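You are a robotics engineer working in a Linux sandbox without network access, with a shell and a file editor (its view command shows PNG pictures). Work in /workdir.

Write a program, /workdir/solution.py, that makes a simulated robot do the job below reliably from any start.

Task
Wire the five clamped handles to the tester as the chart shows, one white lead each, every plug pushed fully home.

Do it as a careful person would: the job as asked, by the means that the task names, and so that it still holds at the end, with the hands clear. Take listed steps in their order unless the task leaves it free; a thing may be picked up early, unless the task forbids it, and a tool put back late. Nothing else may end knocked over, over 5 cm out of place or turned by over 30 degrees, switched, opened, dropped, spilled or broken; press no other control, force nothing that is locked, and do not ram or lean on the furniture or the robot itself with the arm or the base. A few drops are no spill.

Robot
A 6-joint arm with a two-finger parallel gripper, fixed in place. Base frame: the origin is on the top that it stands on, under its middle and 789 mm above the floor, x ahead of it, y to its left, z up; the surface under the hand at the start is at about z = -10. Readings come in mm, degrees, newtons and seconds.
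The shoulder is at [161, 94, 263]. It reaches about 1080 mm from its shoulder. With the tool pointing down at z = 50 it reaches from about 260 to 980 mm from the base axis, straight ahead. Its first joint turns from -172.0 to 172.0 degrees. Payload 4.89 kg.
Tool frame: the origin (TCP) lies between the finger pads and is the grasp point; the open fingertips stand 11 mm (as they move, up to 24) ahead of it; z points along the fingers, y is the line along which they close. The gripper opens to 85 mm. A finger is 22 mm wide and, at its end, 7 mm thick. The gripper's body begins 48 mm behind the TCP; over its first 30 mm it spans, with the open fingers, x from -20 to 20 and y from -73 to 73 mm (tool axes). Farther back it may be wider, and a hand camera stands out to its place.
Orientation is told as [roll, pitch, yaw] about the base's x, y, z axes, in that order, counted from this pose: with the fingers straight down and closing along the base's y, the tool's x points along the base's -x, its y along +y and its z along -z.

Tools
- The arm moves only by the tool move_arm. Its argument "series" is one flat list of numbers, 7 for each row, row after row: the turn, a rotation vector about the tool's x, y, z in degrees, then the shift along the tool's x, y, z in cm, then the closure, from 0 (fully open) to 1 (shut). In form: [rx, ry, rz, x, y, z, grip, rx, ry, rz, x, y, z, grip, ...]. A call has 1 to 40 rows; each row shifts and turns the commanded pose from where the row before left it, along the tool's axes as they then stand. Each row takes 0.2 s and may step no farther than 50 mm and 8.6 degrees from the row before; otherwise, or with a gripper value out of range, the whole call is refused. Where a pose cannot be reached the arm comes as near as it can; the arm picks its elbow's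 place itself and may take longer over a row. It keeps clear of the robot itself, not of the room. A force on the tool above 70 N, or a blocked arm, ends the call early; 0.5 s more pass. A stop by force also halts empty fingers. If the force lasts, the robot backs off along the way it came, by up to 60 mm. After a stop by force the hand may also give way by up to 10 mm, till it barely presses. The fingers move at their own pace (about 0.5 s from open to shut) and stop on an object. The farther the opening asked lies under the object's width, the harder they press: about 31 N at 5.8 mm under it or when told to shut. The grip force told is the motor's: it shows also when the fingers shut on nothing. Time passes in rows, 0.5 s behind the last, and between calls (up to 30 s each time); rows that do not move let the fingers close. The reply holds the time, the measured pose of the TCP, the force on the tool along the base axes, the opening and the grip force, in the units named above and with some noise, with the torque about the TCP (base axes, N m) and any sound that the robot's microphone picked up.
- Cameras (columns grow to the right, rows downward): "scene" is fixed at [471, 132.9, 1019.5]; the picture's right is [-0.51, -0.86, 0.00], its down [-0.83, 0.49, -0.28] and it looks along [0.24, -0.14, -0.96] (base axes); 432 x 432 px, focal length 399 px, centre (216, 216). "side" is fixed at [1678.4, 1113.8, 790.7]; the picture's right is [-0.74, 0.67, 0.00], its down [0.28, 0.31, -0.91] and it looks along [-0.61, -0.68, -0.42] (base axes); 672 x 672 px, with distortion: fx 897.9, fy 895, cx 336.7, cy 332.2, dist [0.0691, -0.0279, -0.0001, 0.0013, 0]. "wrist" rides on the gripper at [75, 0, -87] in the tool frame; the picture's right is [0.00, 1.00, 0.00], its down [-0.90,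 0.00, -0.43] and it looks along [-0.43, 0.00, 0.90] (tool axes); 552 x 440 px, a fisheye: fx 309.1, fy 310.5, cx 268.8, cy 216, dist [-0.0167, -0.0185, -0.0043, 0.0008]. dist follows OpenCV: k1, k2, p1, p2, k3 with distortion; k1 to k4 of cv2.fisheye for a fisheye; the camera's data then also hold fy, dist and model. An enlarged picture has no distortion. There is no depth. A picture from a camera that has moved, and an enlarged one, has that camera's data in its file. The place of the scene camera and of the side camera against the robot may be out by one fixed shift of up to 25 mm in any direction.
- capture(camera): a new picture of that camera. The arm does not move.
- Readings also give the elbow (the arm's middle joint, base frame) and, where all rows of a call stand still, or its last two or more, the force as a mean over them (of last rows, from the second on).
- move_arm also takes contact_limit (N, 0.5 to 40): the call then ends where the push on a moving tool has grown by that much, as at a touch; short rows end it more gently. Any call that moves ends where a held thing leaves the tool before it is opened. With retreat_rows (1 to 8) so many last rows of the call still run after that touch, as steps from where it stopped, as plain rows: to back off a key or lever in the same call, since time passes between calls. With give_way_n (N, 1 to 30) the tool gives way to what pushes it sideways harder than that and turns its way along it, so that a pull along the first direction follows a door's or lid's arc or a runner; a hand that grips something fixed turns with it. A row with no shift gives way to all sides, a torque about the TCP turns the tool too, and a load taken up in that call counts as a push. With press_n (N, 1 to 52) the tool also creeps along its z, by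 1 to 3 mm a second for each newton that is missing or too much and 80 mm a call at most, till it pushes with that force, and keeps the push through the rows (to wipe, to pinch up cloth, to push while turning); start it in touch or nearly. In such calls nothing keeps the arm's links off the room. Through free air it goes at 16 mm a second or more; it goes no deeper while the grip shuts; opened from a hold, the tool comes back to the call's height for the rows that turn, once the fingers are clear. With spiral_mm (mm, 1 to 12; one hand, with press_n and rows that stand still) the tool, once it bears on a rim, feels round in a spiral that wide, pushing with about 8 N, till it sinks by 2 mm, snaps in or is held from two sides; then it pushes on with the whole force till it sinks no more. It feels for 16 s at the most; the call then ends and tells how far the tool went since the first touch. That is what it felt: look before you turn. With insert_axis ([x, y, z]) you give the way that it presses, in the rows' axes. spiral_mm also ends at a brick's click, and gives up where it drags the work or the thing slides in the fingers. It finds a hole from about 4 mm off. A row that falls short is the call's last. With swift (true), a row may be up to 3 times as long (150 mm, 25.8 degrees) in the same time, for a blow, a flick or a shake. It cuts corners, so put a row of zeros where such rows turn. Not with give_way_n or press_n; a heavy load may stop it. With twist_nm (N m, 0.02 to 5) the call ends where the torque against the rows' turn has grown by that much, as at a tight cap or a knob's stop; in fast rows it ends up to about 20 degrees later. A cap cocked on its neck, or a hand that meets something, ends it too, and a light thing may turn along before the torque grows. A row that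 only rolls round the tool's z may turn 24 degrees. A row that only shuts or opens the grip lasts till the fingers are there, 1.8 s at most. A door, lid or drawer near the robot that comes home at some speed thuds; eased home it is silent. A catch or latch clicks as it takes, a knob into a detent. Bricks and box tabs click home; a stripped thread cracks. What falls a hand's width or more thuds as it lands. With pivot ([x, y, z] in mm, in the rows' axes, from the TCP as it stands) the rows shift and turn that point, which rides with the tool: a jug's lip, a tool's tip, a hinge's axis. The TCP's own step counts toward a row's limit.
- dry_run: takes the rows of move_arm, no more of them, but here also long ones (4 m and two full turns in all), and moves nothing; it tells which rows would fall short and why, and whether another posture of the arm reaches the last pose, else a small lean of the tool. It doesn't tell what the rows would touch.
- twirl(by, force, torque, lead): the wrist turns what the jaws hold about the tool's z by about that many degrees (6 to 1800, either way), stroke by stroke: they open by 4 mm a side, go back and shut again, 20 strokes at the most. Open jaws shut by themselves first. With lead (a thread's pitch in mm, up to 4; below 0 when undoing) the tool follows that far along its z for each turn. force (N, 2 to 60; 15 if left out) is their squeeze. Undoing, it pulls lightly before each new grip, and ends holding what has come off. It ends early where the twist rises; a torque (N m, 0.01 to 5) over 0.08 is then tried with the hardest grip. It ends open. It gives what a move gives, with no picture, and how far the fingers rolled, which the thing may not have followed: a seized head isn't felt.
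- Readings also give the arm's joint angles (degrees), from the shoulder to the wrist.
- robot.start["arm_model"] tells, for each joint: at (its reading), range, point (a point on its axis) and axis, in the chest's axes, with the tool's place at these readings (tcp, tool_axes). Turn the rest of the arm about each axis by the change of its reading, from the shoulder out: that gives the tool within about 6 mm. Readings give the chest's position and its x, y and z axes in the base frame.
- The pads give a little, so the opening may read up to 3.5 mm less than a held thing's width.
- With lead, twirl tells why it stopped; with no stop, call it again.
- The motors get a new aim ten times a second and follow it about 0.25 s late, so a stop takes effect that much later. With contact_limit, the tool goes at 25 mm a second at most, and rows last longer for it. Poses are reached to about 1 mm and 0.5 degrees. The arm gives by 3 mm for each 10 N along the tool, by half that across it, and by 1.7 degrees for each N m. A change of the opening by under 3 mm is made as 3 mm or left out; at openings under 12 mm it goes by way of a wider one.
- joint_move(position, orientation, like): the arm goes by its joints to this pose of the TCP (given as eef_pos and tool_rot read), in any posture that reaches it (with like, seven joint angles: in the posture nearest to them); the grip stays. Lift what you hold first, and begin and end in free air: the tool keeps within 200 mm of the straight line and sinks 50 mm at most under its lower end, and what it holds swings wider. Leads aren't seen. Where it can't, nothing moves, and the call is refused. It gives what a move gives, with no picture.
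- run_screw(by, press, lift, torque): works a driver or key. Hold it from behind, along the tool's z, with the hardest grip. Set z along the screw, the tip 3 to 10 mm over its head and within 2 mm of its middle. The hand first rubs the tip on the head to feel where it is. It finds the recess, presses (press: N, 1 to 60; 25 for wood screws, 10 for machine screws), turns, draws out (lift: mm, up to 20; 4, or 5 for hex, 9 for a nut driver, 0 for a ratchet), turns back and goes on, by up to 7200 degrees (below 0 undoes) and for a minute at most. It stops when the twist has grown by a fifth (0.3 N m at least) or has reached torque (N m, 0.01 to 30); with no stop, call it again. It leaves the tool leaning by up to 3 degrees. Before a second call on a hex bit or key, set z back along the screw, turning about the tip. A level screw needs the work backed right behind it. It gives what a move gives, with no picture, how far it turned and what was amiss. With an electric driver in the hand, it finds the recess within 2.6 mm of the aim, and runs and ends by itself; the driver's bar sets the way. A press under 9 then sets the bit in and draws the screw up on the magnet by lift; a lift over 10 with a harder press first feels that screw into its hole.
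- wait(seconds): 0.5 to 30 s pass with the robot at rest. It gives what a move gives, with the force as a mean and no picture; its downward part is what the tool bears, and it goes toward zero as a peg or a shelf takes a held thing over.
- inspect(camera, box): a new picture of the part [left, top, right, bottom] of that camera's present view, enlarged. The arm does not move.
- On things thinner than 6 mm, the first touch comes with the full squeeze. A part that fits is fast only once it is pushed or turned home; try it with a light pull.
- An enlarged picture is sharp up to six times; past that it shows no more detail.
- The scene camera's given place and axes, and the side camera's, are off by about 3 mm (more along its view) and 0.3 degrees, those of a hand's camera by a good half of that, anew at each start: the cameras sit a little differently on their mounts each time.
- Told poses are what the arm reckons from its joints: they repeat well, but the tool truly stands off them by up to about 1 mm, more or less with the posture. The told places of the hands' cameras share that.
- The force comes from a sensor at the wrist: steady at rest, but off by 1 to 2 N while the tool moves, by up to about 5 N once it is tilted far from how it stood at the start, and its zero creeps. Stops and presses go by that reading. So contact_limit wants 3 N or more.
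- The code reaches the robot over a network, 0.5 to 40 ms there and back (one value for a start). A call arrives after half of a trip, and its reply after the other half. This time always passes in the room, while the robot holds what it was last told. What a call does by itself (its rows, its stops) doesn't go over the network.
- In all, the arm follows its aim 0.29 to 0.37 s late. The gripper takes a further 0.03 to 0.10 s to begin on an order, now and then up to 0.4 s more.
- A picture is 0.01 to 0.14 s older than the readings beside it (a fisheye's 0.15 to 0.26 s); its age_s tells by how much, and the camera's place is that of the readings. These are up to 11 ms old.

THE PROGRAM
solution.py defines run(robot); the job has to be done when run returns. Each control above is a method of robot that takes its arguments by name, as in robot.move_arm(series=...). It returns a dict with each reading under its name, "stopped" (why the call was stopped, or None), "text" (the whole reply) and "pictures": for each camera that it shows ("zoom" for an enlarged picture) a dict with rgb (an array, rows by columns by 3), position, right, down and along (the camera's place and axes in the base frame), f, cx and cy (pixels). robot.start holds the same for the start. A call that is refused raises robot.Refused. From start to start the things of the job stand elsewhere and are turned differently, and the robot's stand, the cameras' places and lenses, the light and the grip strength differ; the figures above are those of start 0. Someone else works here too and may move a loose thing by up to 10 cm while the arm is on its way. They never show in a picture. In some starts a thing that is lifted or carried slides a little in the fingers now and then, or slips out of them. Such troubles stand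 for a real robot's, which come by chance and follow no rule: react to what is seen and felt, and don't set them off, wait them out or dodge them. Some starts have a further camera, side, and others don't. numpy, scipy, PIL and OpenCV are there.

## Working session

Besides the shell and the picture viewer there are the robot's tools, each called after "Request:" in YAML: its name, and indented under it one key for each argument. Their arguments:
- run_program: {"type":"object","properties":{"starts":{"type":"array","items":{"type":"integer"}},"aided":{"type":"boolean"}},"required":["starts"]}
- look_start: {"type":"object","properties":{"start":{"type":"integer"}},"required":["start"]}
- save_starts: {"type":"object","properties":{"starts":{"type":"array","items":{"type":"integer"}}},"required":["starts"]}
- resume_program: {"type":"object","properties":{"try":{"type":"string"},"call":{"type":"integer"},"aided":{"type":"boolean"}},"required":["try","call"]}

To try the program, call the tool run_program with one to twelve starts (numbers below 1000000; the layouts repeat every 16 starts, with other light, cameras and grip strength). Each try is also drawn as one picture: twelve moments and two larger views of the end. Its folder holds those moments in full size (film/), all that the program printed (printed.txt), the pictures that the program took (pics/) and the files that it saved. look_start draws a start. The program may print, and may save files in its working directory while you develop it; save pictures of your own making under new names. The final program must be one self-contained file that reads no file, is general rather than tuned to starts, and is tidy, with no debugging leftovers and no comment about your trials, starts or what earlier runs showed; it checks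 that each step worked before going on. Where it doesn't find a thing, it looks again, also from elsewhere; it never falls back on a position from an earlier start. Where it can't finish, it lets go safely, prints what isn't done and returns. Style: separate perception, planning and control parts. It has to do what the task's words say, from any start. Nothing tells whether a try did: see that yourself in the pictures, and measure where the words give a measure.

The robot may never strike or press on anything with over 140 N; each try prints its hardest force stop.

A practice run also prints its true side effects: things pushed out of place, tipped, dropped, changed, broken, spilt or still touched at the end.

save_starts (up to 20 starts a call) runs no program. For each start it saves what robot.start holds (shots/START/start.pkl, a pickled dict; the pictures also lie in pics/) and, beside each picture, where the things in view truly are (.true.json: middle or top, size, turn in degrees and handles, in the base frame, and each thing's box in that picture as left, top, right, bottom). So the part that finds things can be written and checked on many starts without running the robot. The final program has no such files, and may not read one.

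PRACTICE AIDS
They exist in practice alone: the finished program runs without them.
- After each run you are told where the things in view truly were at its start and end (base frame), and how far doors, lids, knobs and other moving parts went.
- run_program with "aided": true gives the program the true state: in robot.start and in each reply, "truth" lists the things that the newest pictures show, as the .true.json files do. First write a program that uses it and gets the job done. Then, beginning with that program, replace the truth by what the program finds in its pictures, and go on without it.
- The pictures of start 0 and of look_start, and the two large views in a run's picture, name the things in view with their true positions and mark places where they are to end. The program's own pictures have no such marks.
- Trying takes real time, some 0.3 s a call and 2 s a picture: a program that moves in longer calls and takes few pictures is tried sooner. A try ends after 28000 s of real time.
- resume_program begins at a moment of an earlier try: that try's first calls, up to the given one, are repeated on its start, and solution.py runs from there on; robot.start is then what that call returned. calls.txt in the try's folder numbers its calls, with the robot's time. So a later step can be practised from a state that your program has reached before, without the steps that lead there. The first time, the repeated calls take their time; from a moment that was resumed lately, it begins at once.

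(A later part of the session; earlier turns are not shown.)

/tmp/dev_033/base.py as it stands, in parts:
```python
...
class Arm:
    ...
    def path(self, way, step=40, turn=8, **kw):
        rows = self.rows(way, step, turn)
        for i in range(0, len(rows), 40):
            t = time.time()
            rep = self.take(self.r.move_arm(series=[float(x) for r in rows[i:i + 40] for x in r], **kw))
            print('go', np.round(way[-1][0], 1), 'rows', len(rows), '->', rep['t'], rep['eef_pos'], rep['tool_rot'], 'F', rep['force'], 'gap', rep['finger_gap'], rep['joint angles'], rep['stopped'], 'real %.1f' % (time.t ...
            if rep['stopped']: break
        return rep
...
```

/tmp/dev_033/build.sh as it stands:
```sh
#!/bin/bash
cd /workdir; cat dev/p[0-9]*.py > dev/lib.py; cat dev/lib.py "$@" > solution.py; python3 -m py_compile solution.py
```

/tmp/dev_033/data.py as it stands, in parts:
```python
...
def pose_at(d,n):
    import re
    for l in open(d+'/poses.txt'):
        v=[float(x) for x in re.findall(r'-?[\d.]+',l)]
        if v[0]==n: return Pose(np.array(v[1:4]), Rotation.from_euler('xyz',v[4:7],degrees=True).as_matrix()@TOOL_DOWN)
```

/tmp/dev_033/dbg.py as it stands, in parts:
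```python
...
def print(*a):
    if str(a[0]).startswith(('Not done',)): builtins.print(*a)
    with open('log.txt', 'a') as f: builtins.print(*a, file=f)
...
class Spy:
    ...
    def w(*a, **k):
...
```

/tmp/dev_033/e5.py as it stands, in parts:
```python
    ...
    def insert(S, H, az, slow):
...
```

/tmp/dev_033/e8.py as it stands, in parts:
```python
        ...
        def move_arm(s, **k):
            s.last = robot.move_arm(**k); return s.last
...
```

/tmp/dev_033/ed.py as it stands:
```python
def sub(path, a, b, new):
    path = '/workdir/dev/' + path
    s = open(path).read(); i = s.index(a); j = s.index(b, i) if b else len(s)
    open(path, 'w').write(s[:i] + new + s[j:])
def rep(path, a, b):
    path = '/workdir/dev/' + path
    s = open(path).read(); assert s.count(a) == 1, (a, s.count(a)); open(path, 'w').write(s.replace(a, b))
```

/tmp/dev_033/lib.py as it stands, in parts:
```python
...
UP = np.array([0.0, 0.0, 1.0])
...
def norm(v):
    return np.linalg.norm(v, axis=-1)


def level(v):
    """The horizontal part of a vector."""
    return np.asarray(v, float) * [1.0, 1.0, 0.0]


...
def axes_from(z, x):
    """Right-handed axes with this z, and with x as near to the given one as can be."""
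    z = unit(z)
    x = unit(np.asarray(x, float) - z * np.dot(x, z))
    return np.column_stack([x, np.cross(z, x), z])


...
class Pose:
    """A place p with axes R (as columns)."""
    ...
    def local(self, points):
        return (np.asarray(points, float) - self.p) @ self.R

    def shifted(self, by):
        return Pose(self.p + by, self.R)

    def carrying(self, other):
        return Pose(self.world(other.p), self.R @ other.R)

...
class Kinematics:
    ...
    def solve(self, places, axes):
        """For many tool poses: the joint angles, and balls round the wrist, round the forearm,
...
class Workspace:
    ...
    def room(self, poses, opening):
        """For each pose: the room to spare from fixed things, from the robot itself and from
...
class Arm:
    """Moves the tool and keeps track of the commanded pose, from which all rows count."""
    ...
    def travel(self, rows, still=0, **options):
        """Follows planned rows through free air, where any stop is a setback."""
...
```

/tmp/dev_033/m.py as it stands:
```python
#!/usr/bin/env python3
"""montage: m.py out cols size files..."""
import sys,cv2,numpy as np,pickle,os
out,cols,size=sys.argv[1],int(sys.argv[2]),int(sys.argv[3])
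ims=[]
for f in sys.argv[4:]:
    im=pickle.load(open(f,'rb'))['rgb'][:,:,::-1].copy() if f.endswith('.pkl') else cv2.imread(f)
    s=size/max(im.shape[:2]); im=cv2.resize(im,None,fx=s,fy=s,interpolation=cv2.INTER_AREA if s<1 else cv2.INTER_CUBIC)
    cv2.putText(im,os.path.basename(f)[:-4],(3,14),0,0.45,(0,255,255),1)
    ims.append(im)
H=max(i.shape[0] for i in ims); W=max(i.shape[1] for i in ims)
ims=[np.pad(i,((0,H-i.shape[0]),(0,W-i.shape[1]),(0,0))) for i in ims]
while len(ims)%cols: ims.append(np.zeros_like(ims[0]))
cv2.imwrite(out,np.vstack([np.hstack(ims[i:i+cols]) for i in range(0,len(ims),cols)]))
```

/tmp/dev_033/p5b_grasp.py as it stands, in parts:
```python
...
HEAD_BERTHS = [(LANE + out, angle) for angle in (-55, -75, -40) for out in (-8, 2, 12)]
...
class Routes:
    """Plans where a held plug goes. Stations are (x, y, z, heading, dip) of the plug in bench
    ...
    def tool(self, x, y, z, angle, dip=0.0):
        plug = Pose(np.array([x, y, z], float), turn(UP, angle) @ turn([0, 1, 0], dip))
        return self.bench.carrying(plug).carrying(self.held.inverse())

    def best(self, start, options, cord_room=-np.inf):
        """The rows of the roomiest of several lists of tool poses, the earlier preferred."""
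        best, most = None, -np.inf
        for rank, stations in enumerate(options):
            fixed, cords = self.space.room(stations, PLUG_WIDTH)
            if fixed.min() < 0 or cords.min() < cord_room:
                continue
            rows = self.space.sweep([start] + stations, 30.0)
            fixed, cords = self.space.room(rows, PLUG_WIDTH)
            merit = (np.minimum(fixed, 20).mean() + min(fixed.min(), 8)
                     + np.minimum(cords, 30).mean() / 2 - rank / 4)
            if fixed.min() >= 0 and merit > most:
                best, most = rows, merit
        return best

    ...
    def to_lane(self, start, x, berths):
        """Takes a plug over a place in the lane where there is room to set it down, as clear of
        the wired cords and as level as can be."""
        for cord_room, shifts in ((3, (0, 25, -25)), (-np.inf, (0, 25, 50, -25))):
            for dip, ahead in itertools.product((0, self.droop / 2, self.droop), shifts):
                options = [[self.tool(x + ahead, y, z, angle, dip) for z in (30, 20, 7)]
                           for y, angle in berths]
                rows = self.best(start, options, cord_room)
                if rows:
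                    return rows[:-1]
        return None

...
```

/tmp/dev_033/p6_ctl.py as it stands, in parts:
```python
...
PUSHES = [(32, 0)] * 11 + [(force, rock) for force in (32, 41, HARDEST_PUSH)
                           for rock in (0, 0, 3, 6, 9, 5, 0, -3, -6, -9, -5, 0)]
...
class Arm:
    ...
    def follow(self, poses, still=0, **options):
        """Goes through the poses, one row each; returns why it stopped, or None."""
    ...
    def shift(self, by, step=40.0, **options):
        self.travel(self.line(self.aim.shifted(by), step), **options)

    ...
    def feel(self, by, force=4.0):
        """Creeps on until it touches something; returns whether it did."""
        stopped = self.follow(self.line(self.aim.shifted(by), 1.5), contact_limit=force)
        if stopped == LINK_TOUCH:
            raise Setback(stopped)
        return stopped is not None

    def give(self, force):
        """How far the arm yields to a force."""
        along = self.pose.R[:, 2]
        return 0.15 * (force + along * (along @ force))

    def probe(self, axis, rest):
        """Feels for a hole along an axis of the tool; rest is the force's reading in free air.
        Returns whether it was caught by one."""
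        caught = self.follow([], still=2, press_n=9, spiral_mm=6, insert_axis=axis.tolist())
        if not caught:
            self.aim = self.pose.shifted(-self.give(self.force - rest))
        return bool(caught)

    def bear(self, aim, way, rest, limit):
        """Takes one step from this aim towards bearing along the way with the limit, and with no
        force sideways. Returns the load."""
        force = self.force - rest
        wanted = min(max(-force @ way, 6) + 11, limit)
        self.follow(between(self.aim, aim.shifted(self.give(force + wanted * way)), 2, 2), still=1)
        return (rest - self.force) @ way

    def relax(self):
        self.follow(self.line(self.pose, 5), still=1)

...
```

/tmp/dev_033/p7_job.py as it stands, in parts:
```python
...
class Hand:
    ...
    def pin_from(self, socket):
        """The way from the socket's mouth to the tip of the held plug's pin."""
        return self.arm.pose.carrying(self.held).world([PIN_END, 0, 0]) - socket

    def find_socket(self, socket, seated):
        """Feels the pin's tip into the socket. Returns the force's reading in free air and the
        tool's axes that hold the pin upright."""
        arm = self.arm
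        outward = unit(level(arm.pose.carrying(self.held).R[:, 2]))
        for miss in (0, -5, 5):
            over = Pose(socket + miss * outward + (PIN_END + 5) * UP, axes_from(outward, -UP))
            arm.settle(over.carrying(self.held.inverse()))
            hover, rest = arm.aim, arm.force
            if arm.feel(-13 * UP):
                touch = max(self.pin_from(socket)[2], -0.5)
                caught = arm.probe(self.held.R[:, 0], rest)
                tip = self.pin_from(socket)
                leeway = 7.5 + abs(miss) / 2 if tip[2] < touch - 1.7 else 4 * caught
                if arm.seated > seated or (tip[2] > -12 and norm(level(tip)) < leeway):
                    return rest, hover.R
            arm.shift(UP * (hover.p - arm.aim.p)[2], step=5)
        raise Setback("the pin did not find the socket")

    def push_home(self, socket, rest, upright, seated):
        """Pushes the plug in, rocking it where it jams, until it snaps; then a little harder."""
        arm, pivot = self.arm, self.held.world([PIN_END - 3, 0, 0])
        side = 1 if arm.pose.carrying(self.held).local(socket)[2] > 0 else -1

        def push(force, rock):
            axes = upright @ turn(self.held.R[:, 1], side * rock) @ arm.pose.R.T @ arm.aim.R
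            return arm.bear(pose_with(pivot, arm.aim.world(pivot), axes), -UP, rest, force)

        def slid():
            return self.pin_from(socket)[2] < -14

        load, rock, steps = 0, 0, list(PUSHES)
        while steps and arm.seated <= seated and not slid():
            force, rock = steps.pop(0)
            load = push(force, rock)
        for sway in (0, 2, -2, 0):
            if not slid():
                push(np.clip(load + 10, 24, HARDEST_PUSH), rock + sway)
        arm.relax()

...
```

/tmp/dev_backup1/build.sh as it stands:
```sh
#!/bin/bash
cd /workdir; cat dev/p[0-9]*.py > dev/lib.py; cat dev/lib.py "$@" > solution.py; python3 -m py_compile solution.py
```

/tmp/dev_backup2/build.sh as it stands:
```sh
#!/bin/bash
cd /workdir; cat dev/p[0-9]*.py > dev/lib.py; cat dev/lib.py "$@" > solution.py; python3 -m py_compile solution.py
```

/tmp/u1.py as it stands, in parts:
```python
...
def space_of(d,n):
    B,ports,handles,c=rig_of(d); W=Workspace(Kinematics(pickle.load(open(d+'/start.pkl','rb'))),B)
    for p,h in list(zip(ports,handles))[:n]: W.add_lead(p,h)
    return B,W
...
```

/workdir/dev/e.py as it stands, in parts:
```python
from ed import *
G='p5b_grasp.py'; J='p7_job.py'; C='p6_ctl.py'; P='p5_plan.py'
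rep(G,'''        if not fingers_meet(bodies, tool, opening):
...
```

```bash
cd /workdir && cat > /tmp/f11.py <<'E'
import re,glob,numpy as np
R=[]
for d in sorted(glob.glob('/workdir/runs/02[37]_*')+glob.glob('/workdir/runs/03[1-9]_*')):
    L=open(d+'/log.txt').read().split('\n'); k=0
    for i,l in enumerate(L):
        if '>plug_in' in l and '><' not in l: k=0
        if 'plug_advance' in l: adv=l.split('@')[1].split(None,1)[1]
        m=re.search(r'#(\d+) t(\S+) .*?\[(.*?)\].* went since the first touch: \[(.*?)\](.*)',l)
        if m:
            k+=1; t0=float(re.search(r' t(\S+)',L[i-1])[1]); w=np.array(m[4].split(','),float)
            ok='<find_socket' in L[i+1]; z=float(m[3].split()[2])
            nxt=next((x for x in L[i:] if '><plug_in' in x or 'SETBACK' in x),'')
            R.append((d[-11:-8]+d[-2:]+'@'+m[1],'H' if z>150 else 'P',k,round(float(m[2])-t0),round(np.hypot(*w[:2]),1),w[2],'stop' if 'stopped' in m[5] else '-',ok,'><plug_in' in nxt,adv))
print(len(R),'first-try accepted',sum(r[2]==1 and r[7] for r in R),'accepted but failed',[r[:7] for r in R if r[7] and not r[8]])
print('accepted: sink',np.percentile([r[5] for r in R if r[7]],[0,10,50,90,100]),'no stop',sum(r[6]=='-' for r in R if r[7]))
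for r in R:
    if not r[7]: print(*r[:7],r[9])
E
python3 /tmp/f11.py
```

```text
477 first-try accepted 432 accepted but failed [('03266@447', 'P', 1, 11, np.float64(1.0), np.float64(-5.5), 'stop')]
accepted: sink [-9.7 -6.  -3.6 -1.9  0.5] no stop 98
02340@85 H 1 11 6.8 -8.9 stop (-0.00 0.59) TRUE [-0.2  0.   6.9] tilt 5 
02340@89 H 2 14 3.1 -4.1 stop (-0.00 0.59) TRUE [-0.2  0.   6.9] tilt 5 
02340@93 H 3 10 5.5 -7.6 stop (-0.00 0.59) TRUE [-0.2  0.   6.9] tilt 5 
02347@217 P 1 5 2.1 -0.9 stop (0.90 0.65) TRUE [ 1.7 -0.5  0.1] tilt 1 
02749@439 P 1 6 2.2 -0.4 stop (0.20 0.65) TRUE [-1.1 -0.   0.9] tilt 0 
02751@158 H 1 17 3.0 -1.5 - (0.20 0.58) TRUE [ 0.2 -0.4  1.1] tilt 3 
02751@163 H 2 13 4.9 -1.7 stop (0.20 0.58) TRUE [ 0.2 -0.4  1.1] tilt 3 
02751@169 H 3 17 7.0 -1.6 stop (0.20 0.58) TRUE [ 0.2 -0.4  1.1] tilt 3 
02751@195 H 1 17 1.9 -2.1 - (-0.20 0.41) TRUE [-0.   0.1  3.3] tilt 1 
02751@201 H 2 13 3.7 -1.8 stop (-0.20 0.41) TRUE [-0.   0.1  3.3] tilt 1 
02751@207 H 3 11 5.9 -5.0 stop (-0.20 0.41) TRUE [-0.   0.1  3.3] tilt 1 
02751@232 H 1 10 3.6 -0.9 stop (0.40 0.42) TRUE [0.3 0.4 2.8] tilt 1 
02751@295 P 1 14 13.1 -0.3 - (-0.40 0.46) TRUE [-0.2 -0.1  1.9] tilt 1 
02751@447 P 1 16 2.2 0.3 stop (0.10 0.66) TRUE [ 0.3 -0.2  0.8] tilt 1 
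02751@453 P 2 12 6.6 -1.4 stop (0.10 0.66) TRUE [ 0.3 -0.2  0.8] tilt 1 
02751@458 P 3 16 6.1 -0.9 stop (0.10 0.66) TRUE [ 0.3 -0.2  0.8] tilt 1 
02751@572 H 1 12 3.6 -1.8 stop (1.00 0.41) TRUE [0.1 0.1 3.4] tilt 1 
03151@104 P 1 17 1.7 0.0 - (-0.60 0.54) TRUE [ 1.1  0.2 -0.6] tilt 2 
03368@357 P 1 17 1.0 -0.2 - (1.10 0.65) TRUE [ 0.6 -0.4 -0.1] tilt 1 
03374@38 P 1 17 3.2 -0.6 - (0.40 0.62) TRUE [ 0.  -0.2 -0.4] tilt 2 
03374@94 H 1 17 2.7 -1.4 - (0.20 0.55) TRUE [ 0.7 -0.7  0.4] tilt 5 
03374@100 H 2 18 2.4 -1.7 - (0.20 0.55) TRUE [ 0.7 -0.7  0.4] tilt 5 
03374@105 H 3 11 8.5 -9.0 stop (0.20 0.55) TRUE [ 0.7 -0.7  0.4] tilt 5 
03374@137 H 1 17 7.4 -1.6 - (3.40 0.51) TRUE [-0.4 -0.6 10.9] tilt 3 
03374@167 H 1 13 5.2 -0.8 stop (-0.70 0.52) TRUE [-1.2 -0.8  1.3] tilt 8 
03374@173 H 2 17 2.3 -0.8 - (-0.70 0.52) TRUE [-1.2 -0.8  1.3] tilt 8 
03374@179 H 3 10 7.7 -8.8 stop (-0.70 0.52) TRUE [-1.2 -0.8  1.3] tilt 8 
03374@202 H 1 13 7.0 -0.7 stop (-1.00 0.53) TRUE [-0.9 -0.1  2.2] tilt 6 
03374@287 P 1 17 3.4 -1.1 - (2.40 0.66) TRUE [ 1.5 -0.   1.6] tilt 2 
03374@292 P 2 17 3.4 -1.3 - (2.40 0.66) TRUE [ 1.5 -0.   1.6] tilt 2 
03374@298 P 3 17 4.3 -0.1 - (2.40 0.66) TRUE [ 1.5 -0.   1.6] tilt 2 
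03374@451 P 1 17 0.8 -1.8 - (1.20 0.60) TRUE [0.9 0.  0.3] tilt 0 
03374@663 P 1 17 4.2 -1.7 - (-0.80 0.56) TRUE [-0.7  0.8  0.4] tilt 1 
03374@668 P 2 17 4.4 -1.3 - (-0.80 0.56) TRUE [-0.7  0.8  0.4] tilt 1 
03374@673 P 3 17 6.2 0.0 - (-0.80 0.56) TRUE [-0.7  0.8  0.4] tilt 1 
```

```bash
cd /workdir && cat > /tmp/f12.py <<'E'
import re,glob,numpy as np
for d in sorted(glob.glob('/workdir/runs/027_*')+glob.glob('/workdir/runs/03[1-9]_*')):
    L=[l for l in open(d+'/log.txt').read().split('\n') if '#' in l or '<find_socket' in l or 'push_home' in l]
    def zf(l):
        m=re.search(r'\[(.*?)\] F \[(.*?)\]',l); return (float(m[1].split()[2]),float(m[2].split()[2])) if m else None
    for i,l in enumerate(L):
        m=re.search(r'#(\d+) .* went since',l)
        if m and '<find_socket' in L[i+1]:
            z0=zf(L[i-1])[0]; f0=zf(L[i-2])[1]
            if z0-zf(l)[0]<1.8:
                n=next(k for k,x in enumerate(L[i+2:]) if 'push_home' in x); S=[zf(x) for x in [l]+L[i+2:i+2+n]]
                print(d[-11:-8]+d[-2:]+'@'+m[1],'H' if z0>150 else 'P',' '.join('%.1f/%.0f'%(z0-z,f-f0) for z,f in S[:9]),'n%d max%.0f'%(n,max(f-f0 for z,f in S)))
E
python3 /tmp/f12.py
```

```text
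03151@145 H 1.3/7 2.1/12 3.3/16 4.0/20 4.5/25 8.3/18 8.3/21 8.9/26 7.7/25 n10 max26
03151@251 P 1.6/2 1.1/8 1.5/13 2.3/19 3.5/20 4.0/24 4.1/27 4.4/29 4.3/29 n23 max34
03151@313 H 1.6/9 3.1/13 3.8/17 4.2/21 4.8/25 8.7/19 8.8/23 9.8/25 7.9/26 n10 max27
03151@370 P 0.0/3 0.6/11 0.8/14 2.1/19 3.4/19 4.0/25 4.2/27 4.5/30 4.5/30 n20 max32
03159@59 P 0.9/1 1.5/6 2.2/11 2.3/15 2.8/18 3.4/22 3.4/25 4.8/26 4.8/30 n20 max38
03261@76 H 1.7/-0 2.0/8 2.2/13 2.9/17 5.9/16 7.1/17 7.3/24 7.1/21 7.3/24 n9 max24
03261@132 P 1.4/0 2.0/10 2.1/13 4.2/13 5.9/14 6.1/18 6.6/20 5.5/23 5.8/22 n9 max23
03364@298 P 0.4/1 0.8/8 1.1/12 2.4/16 3.4/19 3.5/24 5.7/23 8.1/22 8.2/27 n12 max32
03365@192 P 1.2/0 1.6/9 1.7/14 2.6/17 2.6/20 4.9/19 7.8/18 8.0/22 8.4/27 n11 max27
03366@440 P 1.8/1 1.9/10 2.5/15 4.0/16 5.8/16 6.7/18 7.2/23 6.7/24 6.8/25 n9 max25
03367@461 P 1.7/1 1.8/12 2.8/17 4.0/20 6.9/18 7.6/24 7.9/24 7.5/26 7.9/26 n9 max26
03368@59 P -0.3/2 0.3/8 0.5/13 1.5/15 2.7/16 3.6/21 3.8/23 4.0/28 4.0/28 n17 max31
03368@136 P 0.2/3 0.2/10 0.3/14 0.2/19 0.6/20 3.1/19 3.4/23 3.8/27 4.0/29 n23 max33
03371@55 P 0.9/1 1.1/7 2.0/12 3.1/13 3.7/17 4.5/21 4.8/23 8.7/19 8.8/23 n12 max28
03374@44 P 1.6/3 1.9/8 1.9/15 2.6/16 3.8/18 4.3/22 4.6/25 4.5/28 4.7/29 n28 max34
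03374@208 H 1.8/9 1.9/14 2.1/18 2.7/22 3.7/26 4.2/28 4.1/29 4.2/29 4.4/31 n31 max39
03374@456 P 1.7/3 2.1/9 2.3/13 3.5/16 4.0/21 4.4/24 4.8/26 5.2/30 5.3/28 n19 max32
03374@497 H 1.5/8 1.5/13 2.0/18 3.6/18 4.0/23 4.3/26 4.4/28 4.6/30 4.6/29 n22 max32
03374@566 P 0.4/3 0.9/9 1.2/14 1.7/21 3.3/20 3.8/25 4.1/28 4.2/29 4.2/31 n23 max33
03374@613 H 1.4/3 1.4/10 1.9/13 3.2/17 3.5/21 4.0/26 4.2/28 4.6/30 4.5/31 n23 max35
03374@704 P 0.4/3 0.7/11 0.7/18 0.7/25 0.8/27 1.0/28 3.3/22 3.6/26 4.2/29 n22 max33
03374@749 H 0.6/3 1.4/10 1.8/14 3.1/16 3.5/21 3.9/27 3.9/28 4.1/30 4.1/30 n22 max33
03377@72 H 1.1/1 1.2/8 1.9/12 2.9/16 3.7/20 4.2/24 4.3/28 5.1/29 5.1/31 n17 max36
```

```bash
cd /workdir/dev && cat > e_tmp.py <<'E'
from ed import *
sub('p7_job.py','''            if arm.feel(-13 * UP):
''','''            arm.shift(UP * (hover.p''','''            if arm.feel(-13 * UP) and self.pin_enters(socket, rest, seated, 7.5 + abs(miss) / 2):
                return rest, hover.R
''')
rep('p7_job.py','''    def push_home(''','''    def pin_enters(self, socket, rest, seated, leeway):
        """Whether the pin, which touches near the socket, sinks in within the leeway. It feels
        round lightly and is then pushed firmly, since the mouth may be tight."""
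        arm, touch = self.arm, max(self.pin_from(socket)[2], -0.5)
        arm.probe(self.held.R[:, 0], rest)
        for depth in [1.9] + [2.6] * 9:
            tip = self.pin_from(socket)
            if arm.seated > seated:
                return True
            if tip[2] < -12 or norm(level(tip)) > leeway:
                break
            if tip[2] < touch - depth:
                return True
            arm.bear(arm.aim, -UP, rest, PUSHES[0][0])
        arm.relax()
        return False

    def push_home(''')
sub('p6_ctl.py','''        """Feels for a hole along''','''    def bear''','''        """Feels for a hole along an axis of the tool; rest is the force's reading in free air."""
        if not self.follow([], still=2, press_n=9, spiral_mm=6, insert_axis=axis.tolist()):
            self.aim = self.pose.shifted(-self.give(self.force - rest))

''')
E
python3 e_tmp.py && cd .. && dev/build.sh dev/dbg.py && cat > /tmp/u7.py <<'E'
import sys; sys.path.insert(0,'/tmp')
from u1 import *
for s,n,k in ((68,216,2),(71,413,4)):
  d='/workdir/runs/033_start%d'%s; B,W=space_of(d,k); t=pose_at(d,n)
  j,w,l,_=W.kinematics.solve(t.p[None],t.R[None]); print(B.local(t.p), t.R[:,2]@B.R*100, j,W.room([t],12), B.local(l[0,0,:3]),B.local(l[0,-1,:3]))
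E
python3 /tmp/u7.py; N=400 W=200 dev/c.sh 033 68 200 216 | grep -v "^#" | cut -c1-170;  N=400 W=200 dev/c.sh 033 71 395 416 | cut -c1-170 | tail -18; python3 dev/m.py v/a.png 2 450 runs/033_start68/s22[01]_*.pkl
```

```text
[ 76. 112.  30.] [-30.  43. -85.] [[ -13.   54.   73.  102.   70. -144.]] (array([1.]), array([5.])) [ 29. -91. 279.] [-275.  -19.  515.]
[-65.  93.  37.] [-38.  32. -87.] [[  -5.   41.   99.  114.   75. -151.]] (array([3.]), array([5.])) [-79. -98. 291.] [-329.  -72.  593.]
<look_over @201 (P(291,68 h104 c354+) P(329,76 h98 c354+) P(202,103 h43 c162) P(202,82 h60 c186) P(371,58 h82 c348+) P(410,56 h79 c372+)) 
<next_lead @201 P(202,103 h43 c162) cpu1.4
<nose_up @204 1.10 TRUE [0.2 0.6 0.5] tilt 90 
<close_on @209 move(203,103 h46 z[-0.3 -0.4 -0.9] w12 o26 c1 cost3.5) Pose([ 2.2 0. 27.1] 121.4) 
><pick @210 None 
><pick_loose_lead @210 False 
>connect_port @210
>lay_out @210
<lay_out @214 x-220 side -1 tail [-207.9 93.6] 
#405 t781.7 n1 [363.6 16. 31.5] F [ 0.5 -0.2 -0.6] g 19.7 J6 76.5
#406 t782.8 n1 [364.1 15.9 33.8] F [1.1 0.1 2.3] g 12.4 J6 76.5
<close_on @406 move(375,7 h104 z[ 0.4 -0.4 -0.8] w12 o20 c1 cost13.8) Pose([ 4.6 -0. 30.9] 120.1) 
#407 t783.9 n2 [363.7 16. 55.2] F [ 0.6 -0.3 -1.1] g 12.4 J6 76.5
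><pick @407 None 
><pick_loose_lead @407 False 
>connect_port @407
>lay_out @407
#408 t805.0 n18 10.0 [207.6 94.7 448.6] F [ 0.4 0.2 -0.7] g 11.9 J6 86.8
#409 t813.7 n40 [-131.1 90.8 247.9] F [0.6 0.6 0.1] g 11.9 J6 -116.2
#410 t815.2 n4 [-113.8 94.4 229.1] F [0.4 0.6 0.2] g 11.9 J6 -111.0
<lay_out @411 x-340 side -1 tail [-298. 102.3] 
#412 t817.5 n7 [-66. 93.7 49.6] F [0.7 1.2 1.8] g 11.9 J6 -151.0
#413 t820.0 n12 4.0 [-65.5 93.5 37.5] F [1. 2.3 2.2] g 11.9 J6 -151.0 the forearm leant on something, up to 5 N stopped in row 10: touch
#414 t821.0 n1 [-65.3 93.2 38.6] F [1.1 1.6 2. ] g 11.9 J6 -151.0
#415 t822.1 n1 [-65.3 93.1 38.7] F [0.8 1.5 1.4] g 44.3 J6 -151.0
#416 t823.8 n5 [-66.4 93.5 108.2] F [1.2 2. 0.7] g 44.3 J6 -151.0
><put_down @416 [587.2 156.9 -2.4] 
```

View /workdir/v/a.png

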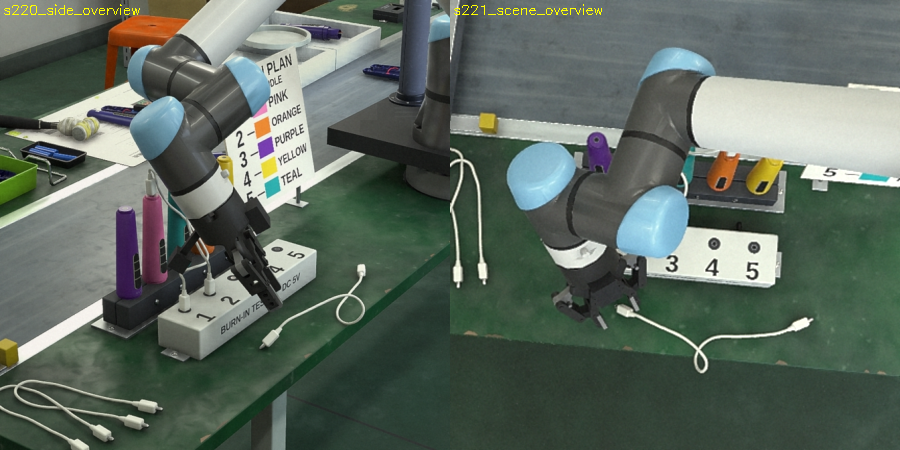

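```bash
cd /workdir/dev && cat > e_tmp.py <<'E'
from ed import *
rep('p5b_grasp.py','''    def best(self, start, options, cord_room=-np.inf):
        """The rows of the roomiest of several lists of tool poses, the earlier preferred."""
''','''    def best(self, start, options, ample=False):
        """The rows of the roomiest of several lists of tool poses, the earlier preferred; None
        if none leaves room, or ample room where that is asked for."""
''')
rep('p5b_grasp.py','if fixed.min() < 0 or cords.min() < cord_room:','if fixed.min() < 0 or (ample and (fixed.min() < 9 or cords.min() < 6)):')
rep('p5b_grasp.py','for cord_room, shifts in ((3, (0, 25, -25)), (-np.inf, (0, 25, 50, -25))):','for ample, shifts in ((True, (0, 25, -25)), (False, (0, 25, 50, -25))):')
rep('p5b_grasp.py','self.best(start, options, cord_room)','self.best(start, options, ample)')
E
python3 e_tmp.py && cd .. && dev/build.sh dev/dbg.py && cat > /tmp/f13.py <<'E'
import sys,re; sys.path.insert(0,'/tmp')
from u1 import *
def H(a,p=(0,0,22.),flip=1): a=np.radians(a); return Pose(np.array(p),axes_from([flip*np.cos(a),0,-np.sin(a)],[flip*np.sin(a),0,np.cos(a)]))
for d in ['033_start68','033_start71','033_start76']:
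  for k in range(1,5):
    B,W=space_of('/workdir/runs/'+d,k); o=[]; u=120-60*k
    for a in (60,75,90,105,120):
        R=Routes(W,H(a,(0,0,19+abs(a-90)/3))); x=min(u+70,150); st=R.tool(x-60,91,190,-70,R.droop)
        rows=R.to_lane(st,x,HEAD_BERTHS); e=rows[-1].shifted(-13*UP); n=e.carrying(R.held); f,c=W.room([e],12); ax=n.R[:,0]@B.R
        o.append('%+3d %3d h%d d%+3d r%2d/%2d'%(round(B.local(n.p)[0]-x),round(B.local(n.p)[1]),round(np.degrees(np.arctan2(ax[1],ax[0]))),round(-np.degrees(np.arcsin(ax[2]))),f[0],min(c[0],99)))
    print(d[-2:],k,' | '.join(o))
E
python3 /tmp/f13.py
```

```text
68 1  +0 102 h-55 d +0 r16/96 |  +0 102 h-55 d +0 r15/70 |  +0 102 h-55 d +0 r12/35 |  +0 122 h-75 d +0 r15/10 |  +0 122 h-40 d +0 r13/ 6
68 2  +0 102 h-55 d +0 r16/98 |  +0 102 h-55 d +0 r15/54 |  +0 122 h-55 d +0 r12/18 | +25 122 h-40 d +0 r15/13 |  +0 122 h-40 d-15 r20/ 9
68 3  +0 102 h-55 d +0 r16/94 |  +0 102 h-55 d +0 r15/59 |  +0 102 h-55 d +0 r12/29 |  +0 122 h-55 d +0 r13/15 |  +0 122 h-55 d-15 r16/17
68 4  +0 102 h-55 d +0 r16/96 |  +0 102 h-55 d +0 r15/68 |  +0 102 h-55 d +0 r12/30 |  +0 122 h-55 d +0 r13/ 8 |  +0 122 h-55 d-15 r16/11
71 1  +0 102 h-55 d +0 r16/96 |  +0 102 h-55 d +0 r15/55 |  +0 122 h-55 d +0 r12/18 |  +0 122 h-75 d -8 r16/ 7 |  +0 122 h-40 d +0 r13/ 9
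71 2  +0 102 h-55 d +0 r16/77 |  +0 102 h-55 d +0 r15/28 | -25 122 h-55 d +0 r12/ 9 | +25 122 h-40 d -8 r16/ 6 |  +0 122 h-40 d-15 r20/ 8
71 3  +0 102 h-55 d +0 r16/94 |  +0 102 h-55 d +0 r15/59 |  +0 102 h-55 d +0 r12/24 | -25 122 h-55 d +0 r12/11 | -25 122 h-55 d-15 r15/14
71 4  +0 102 h-55 d +0 r16/88 |  +0 102 h-55 d +0 r15/49 |  +0 122 h-55 d +0 r12/16 |  +0 122 h-75 d -8 r16/ 7 |  +0 112 h-55 d-30 r22/20
76 1  +0 102 h-55 d +0 r16/96 |  +0 102 h-55 d +0 r15/70 |  +0 102 h-55 d +0 r12/37 |  +0 122 h-75 d +0 r15/11 |  +0 122 h-40 d +0 r13/ 6
76 2  +0 102 h-55 d +0 r16/98 |  +0 102 h-55 d +0 r15/56 |  +0 122 h-55 d +0 r12/20 |  +0 122 h-40 d +0 r15/ 6 |  +0 122 h-40 d-15 r20/10
76 3  +0 102 h-55 d +0 r16/94 |  +0 102 h-55 d +0 r15/59 |  +0 102 h-55 d +0 r12/29 |  +0 122 h-55 d +0 r13/17 |  +0 122 h-55 d-15 r16/19
76 4  +0 102 h-55 d +0 r16/96 |  +0 102 h-55 d +0 r15/68 |  +0 102 h-55 d +0 r12/30 |  +0 122 h-55 d +0 r13/10 |  +0 122 h-55 d-15 r16/13
```

```bash
cd /workdir && cat > dev/x2.py <<'E'


# ---- development only: lose the lead once per port at some stage
_carry = Arm.carry
INJ = {'done': set(), 'rng': None, 'plan': None}
def carry(self, rows, still=0, **options):
    fr = sys._getframe(1); stage = fr.f_code.co_name
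    if stage == 'lay_out': stage = 'lay' if still else 'aloft'
    if INJ['rng'] is None:
        INJ['rng'] = np.random.default_rng(int(np.array(Spy.me.start['pictures']['wrist']['rgb']).sum()))
        INJ['plan'] = list(INJ['rng'].permutation(['connect_port', 'connect_handle', 'connect_handle', 'aloft', 'lay']))
    k = len(Spy.job.space.plugs) // 2
    if rows and k not in INJ['done'] and INJ['plan'][k] == stage:
        INJ['done'].add(k); share = INJ['rng'].uniform(0.15, 0.95); n = max(1, int(share * len(rows)))
        self.travel(rows[:n], **options)
        print('INJECT', stage, '%.2f' % share, '@%d' % Spy.me.n, Spy.job.bench.local(self.pose.p))
        self.robot.move_arm(series=[0] * 6 + [0.65] + ([0] * 6 + [0.65]) * 3)
        rows = rows[n - 1:]
    return _carry(self, rows, still, **options)
Arm.carry = carry
E
dev/build.sh dev/dbg.py dev/x2.py
```

```text
(no output)
```

Request:
run_program:
  starts: [74,1001,20003,300005]
  aided: true

```text
start 74: the program ran to its end; ended at 1602 s after 896 calls; force stops 1, the hardest at 93 N; side effects: none; picture: runs/034_start74/film.png
truly, at the start (base frame, mm): white lead middle [932.0, -138.0, -1.0]; white plug middle [943.0, -27.0, 3.0], turned -169.0 degrees; white plug middle [907.0, -48.0, 3.0], turned 169.0 degrees; white lead middle [996.0, -73.0, -1.0]; white plug middle [1029.0, 21.0, 3.0], turned 140.0 degrees; white plug middle [979.0, 35.0, 3.0], turned 169.0 degrees; white lead middle [845.0, -67.0, -1.0]; white plug middle [880.0, 37.0, 3.0], turned 178.0 degrees; white plug middle [762.0, 25.0, 3.0], turned -159.0 degrees; white lead middle [467.0, -51.0, 1.0]; white plug middle [440.0, 30.0, 3.0], turned -116.0 degrees; white plug middle [462.0, 38.0, 3.0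], turned -138.0 degrees; white lead middle [245.0, -77.0, -1.0]; white plug middle [342.0, -28.0, 3.0], turned 125.0 degrees; white plug middle [315.0, 3.0, 3.0], turned 139.0 degrees
truly, at the end (base frame, mm): white lead middle [514.0, -128.0, 149.0]; white plug middle [585.0, -79.0, 59.0], turned 165.0 degrees; white plug middle [518.0, -178.0, 190.0], turned 106.0 degrees; white lead middle [562.0, -123.0, 163.0]; white plug middle [637.0, -185.0, 190.0], turned 176.0 degrees; white plug middle [525.0, -75.0, 59.0], turned 166.0 degrees; white lead middle [731.0, -165.0, 128.0]; white plug middle [697.0, -189.0, 190.0], turned 175.0 degrees; white plug middle [764.0, -92.0, 59.0], turned 166.0 degrees; white lead middle [691.0, -132.0, 156.0]; white plug middle [644.0, -84.0, 59.0], turned 165.0 degrees; white plug middle [757.0, -194.0, 190.0], turned -4.0 degrees; white lead middle [641.0, -119.0, 138.0]; white plug middle [578.0, -181.0, 190.0], turned -94.0 degrees; white plug middle [704.0, -88.0, 59.0], turned 166.0 degrees

start 1001: the program ran to its end; ended at 1346 s after 683 calls; force stops 0; side effects: none; picture: runs/034_start1001/film.png
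truly, at the start (base frame, mm): white lead middle [1041.0, 53.0, -2.0]; white plug middle [1063.0, 165.0, 2.0], turned 171.0 degrees; white plug middle [1007.0, 151.0, 2.0], turned -168.0 degrees; white lead middle [940.0, 6.0, -2.0]; white plug middle [991.0, 101.0, 2.0], turned 162.0 degrees; white plug middle [953.0, 113.0, 2.0], turned 162.0 degrees; white lead middle [924.0, 79.0, -1.0]; white plug middle [904.0, 185.0, 2.0], turned -159.0 degrees; white plug middle [867.0, 171.0, 2.0], turned -159.0 degrees; white lead middle [458.0, -23.0, -1.0]; white plug middle [462.0, 70.0, 2.0], turned -155.0 degrees; white plug middle [437.0, 90.0, 2.0], turned 178.0 degrees; white lead middle [419.0, 31.0, -2.0]; white plug middle [391.0, 135.0, 2.0], turned -154.0 degrees; white plug middle [355.0, 118.0, 2.0], turned -154.0 degrees
truly, at the end (base frame, mm): white lead middle [579.0, 28.0, 186.0]; white plug middle [553.0, 63.0, 58.0], turned -99.0 degrees; white plug middle [675.0, -35.0, 189.0], turned 92.0 degrees; white lead middle [568.0, 6.0, 165.0]; white plug middle [613.0, 65.0, 58.0], turned 171.0 degrees; white plug middle [555.0, -38.0, 189.0], turned 122.0 degrees; white lead middle [754.0, 12.0, 148.0]; white plug middle [795.0, -32.0, 189.0], turned 2.0 degrees; white plug middle [673.0, 66.0, 58.0], turned 172.0 degrees; white lead middle [640.0, 12.0, 130.0]; white plug middle [733.0, 68.0, 58.0], turned 82.0 degrees; white plug middle [615.0, -37.0, 189.0], turned -178.0 degrees; white lead middle [719.0, 18.0, 129.0]; white plug middle [735.0, -34.0, 189.0], turned 2.0 degrees; white plug middle [793.0, 70.0, 58.0], turned 171.0 degrees

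start 20003: the program ran to its end; ended at 1170 s after 565 calls; force stops 0; side effects: none; picture: runs/034_start20003/film.png
truly, at the start (base frame, mm): white lead middle [695.0, -779.0, -1.0]; white plug middle [784.0, -723.0, 2.0], turned 109.0 degrees; white plug middle [759.0, -696.0, 2.0], turned 145.0 degrees; white lead middle [647.0, -723.0, -1.0]; white plug middle [698.0, -638.0, 2.0], turned 157.0 degrees; white plug middle [692.0, -620.0, 2.0], turned 148.0 degrees; white lead middle [651.0, -566.0, 2.0]; white plug middle [740.0, -513.0, 5.0], turned 80.0 degrees; white plug middle [691.0, -513.0, 2.0], turned 66.0 degrees; white lead middle [265.0, -415.0, 2.0]; white plug middle [338.0, -322.0, 2.0], turned 177.0 degrees; white plug middle [268.0, -315.0, 2.0], turned 171.0 degrees; white lead middle [270.0, -273.0, -1.0]; white plug middle [308.0, -185.0, 2.0], turned 178.0 degrees; white plug middle [298.0, -163.0, 2.0], turned 164.0 degrees
truly, at the end (base frame, mm): white lead middle [375.0, -464.0, 150.0]; white plug middle [400.0, -548.0, 190.0], turned 138.0 degrees; white plug middle [378.0, -393.0, 59.0], turned 38.0 degrees; white lead middle [382.0, -471.0, 161.0]; white plug middle [310.0, -468.0, 189.0], turned 68.0 degrees; white plug middle [423.0, -433.0, 58.0], turned 127.0 degrees; white lead middle [454.0, -517.0, 192.0]; white plug middle [489.0, -628.0, 189.0], turned -42.0 degrees; white plug middle [468.0, -473.0, 59.0], turned -42.0 degrees; white lead middle [416.0, -513.0, 126.0]; white plug middle [355.0, -508.0, 190.0], turned 138.0 degrees; white plug middle [512.0, -513.0, 58.0], turned 128.0 degrees; white lead middle [483.0, -614.0, 137.0]; white plug middle [557.0, -553.0, 58.0], turned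 129.0 degrees; white plug middle [445.0, -589.0, 189.0], turned -105.0 degrees

start 300005: the program ran to its end; ended at 1973 s after 986 calls; force stops 0; side effects: bi lead2 a on the floor; bi lead2 b on the floor; picture: runs/034_start300005/film.png
truly, at the start (base frame, mm): white lead middle [1058.0, -142.0, -7.0]; white plug middle [1076.0, -39.0, -3.0], turned 160.0 degrees; white plug middle [1045.0, -36.0, -3.0], turned -173.0 degrees; white lead middle [971.0, -195.0, -7.0]; white plug middle [1012.0, -133.0, -3.0], turned 169.0 degrees; white plug middle [980.0, -80.0, -3.0], turned -161.0 degrees; white lead middle [866.0, -15.0, -5.0]; white plug middle [812.0, 60.0, -3.0], turned -162.0 degrees; white plug middle [789.0, 54.0, -3.0], turned -176.0 degrees; white lead middle [428.0, -134.0, -6.0]; white plug middle [447.0, -43.0, -3.0], turned -168.0 degrees; white plug middle [489.0, -54.0, -3.0], turned 150.0 degrees; white lead middle [320.0, -159.0, -7.0]; white plug middle [375.0, -86.0, -3.0], turned 148.0 degrees; white plug middle [318.0, -36.0, -3.0], turned 147.0 degrees; finished handle number eleven power button middle [179.0, -353.0, 27.0], slid to -0.0 (shut 0.0, open 1.0)
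truly, at the end (base frame, mm): white lead middle [554.0, -120.0, 126.0]; white plug middle [546.0, -182.0, 184.0], turned -163.0 degrees; white plug middle [612.0, -84.0, 53.0], turned 167.0 degrees; white lead middle [317.0, 70.0, -785.0]; white plug middle [423.0, -37.0, -783.0], turned -153.0 degrees; white plug middle [171.0, 43.0, -781.0], turned 67.0 degrees; white lead middle [756.0, -131.0, 132.0]; white plug middle [792.0, -96.0, 53.0], turned -104.0 degrees; white plug middle [725.0, -194.0, 184.0], turned 87.0 degrees; white lead middle [719.0, -122.0, 173.0]; white plug middle [785.0, -199.0, 184.0], turned -94.0 degrees; white plug middle [672.0, -88.0, 53.0], turned 166.0 degrees; white lead middle [674.0, -175.0, 129.0]; white plug middle [605.0, -187.0, 184.0], turned 85.0 degrees; white plug middle [732.0, -92.0, 53.0], turned 167.0 degrees
truly, parts that move: finished handle number eleven power button slides from 0 (shut) to 1 (open) mm: -0 at the start, -0 to -0 on the way, -0 at the end; finished handle number eleven plus button slides from 0 (shut) to 1 (open) mm: -0 at the start, -0 to -0 on the way, -0 at the end; finished handle number eleven minus button slides from 0 (shut) to 1 (open) mm: -0 at the start, -0 to -0 on the way, -0 at the end
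Not done: ports [5] are not wired, because a lead could not be wired in spite of several attempts.
```

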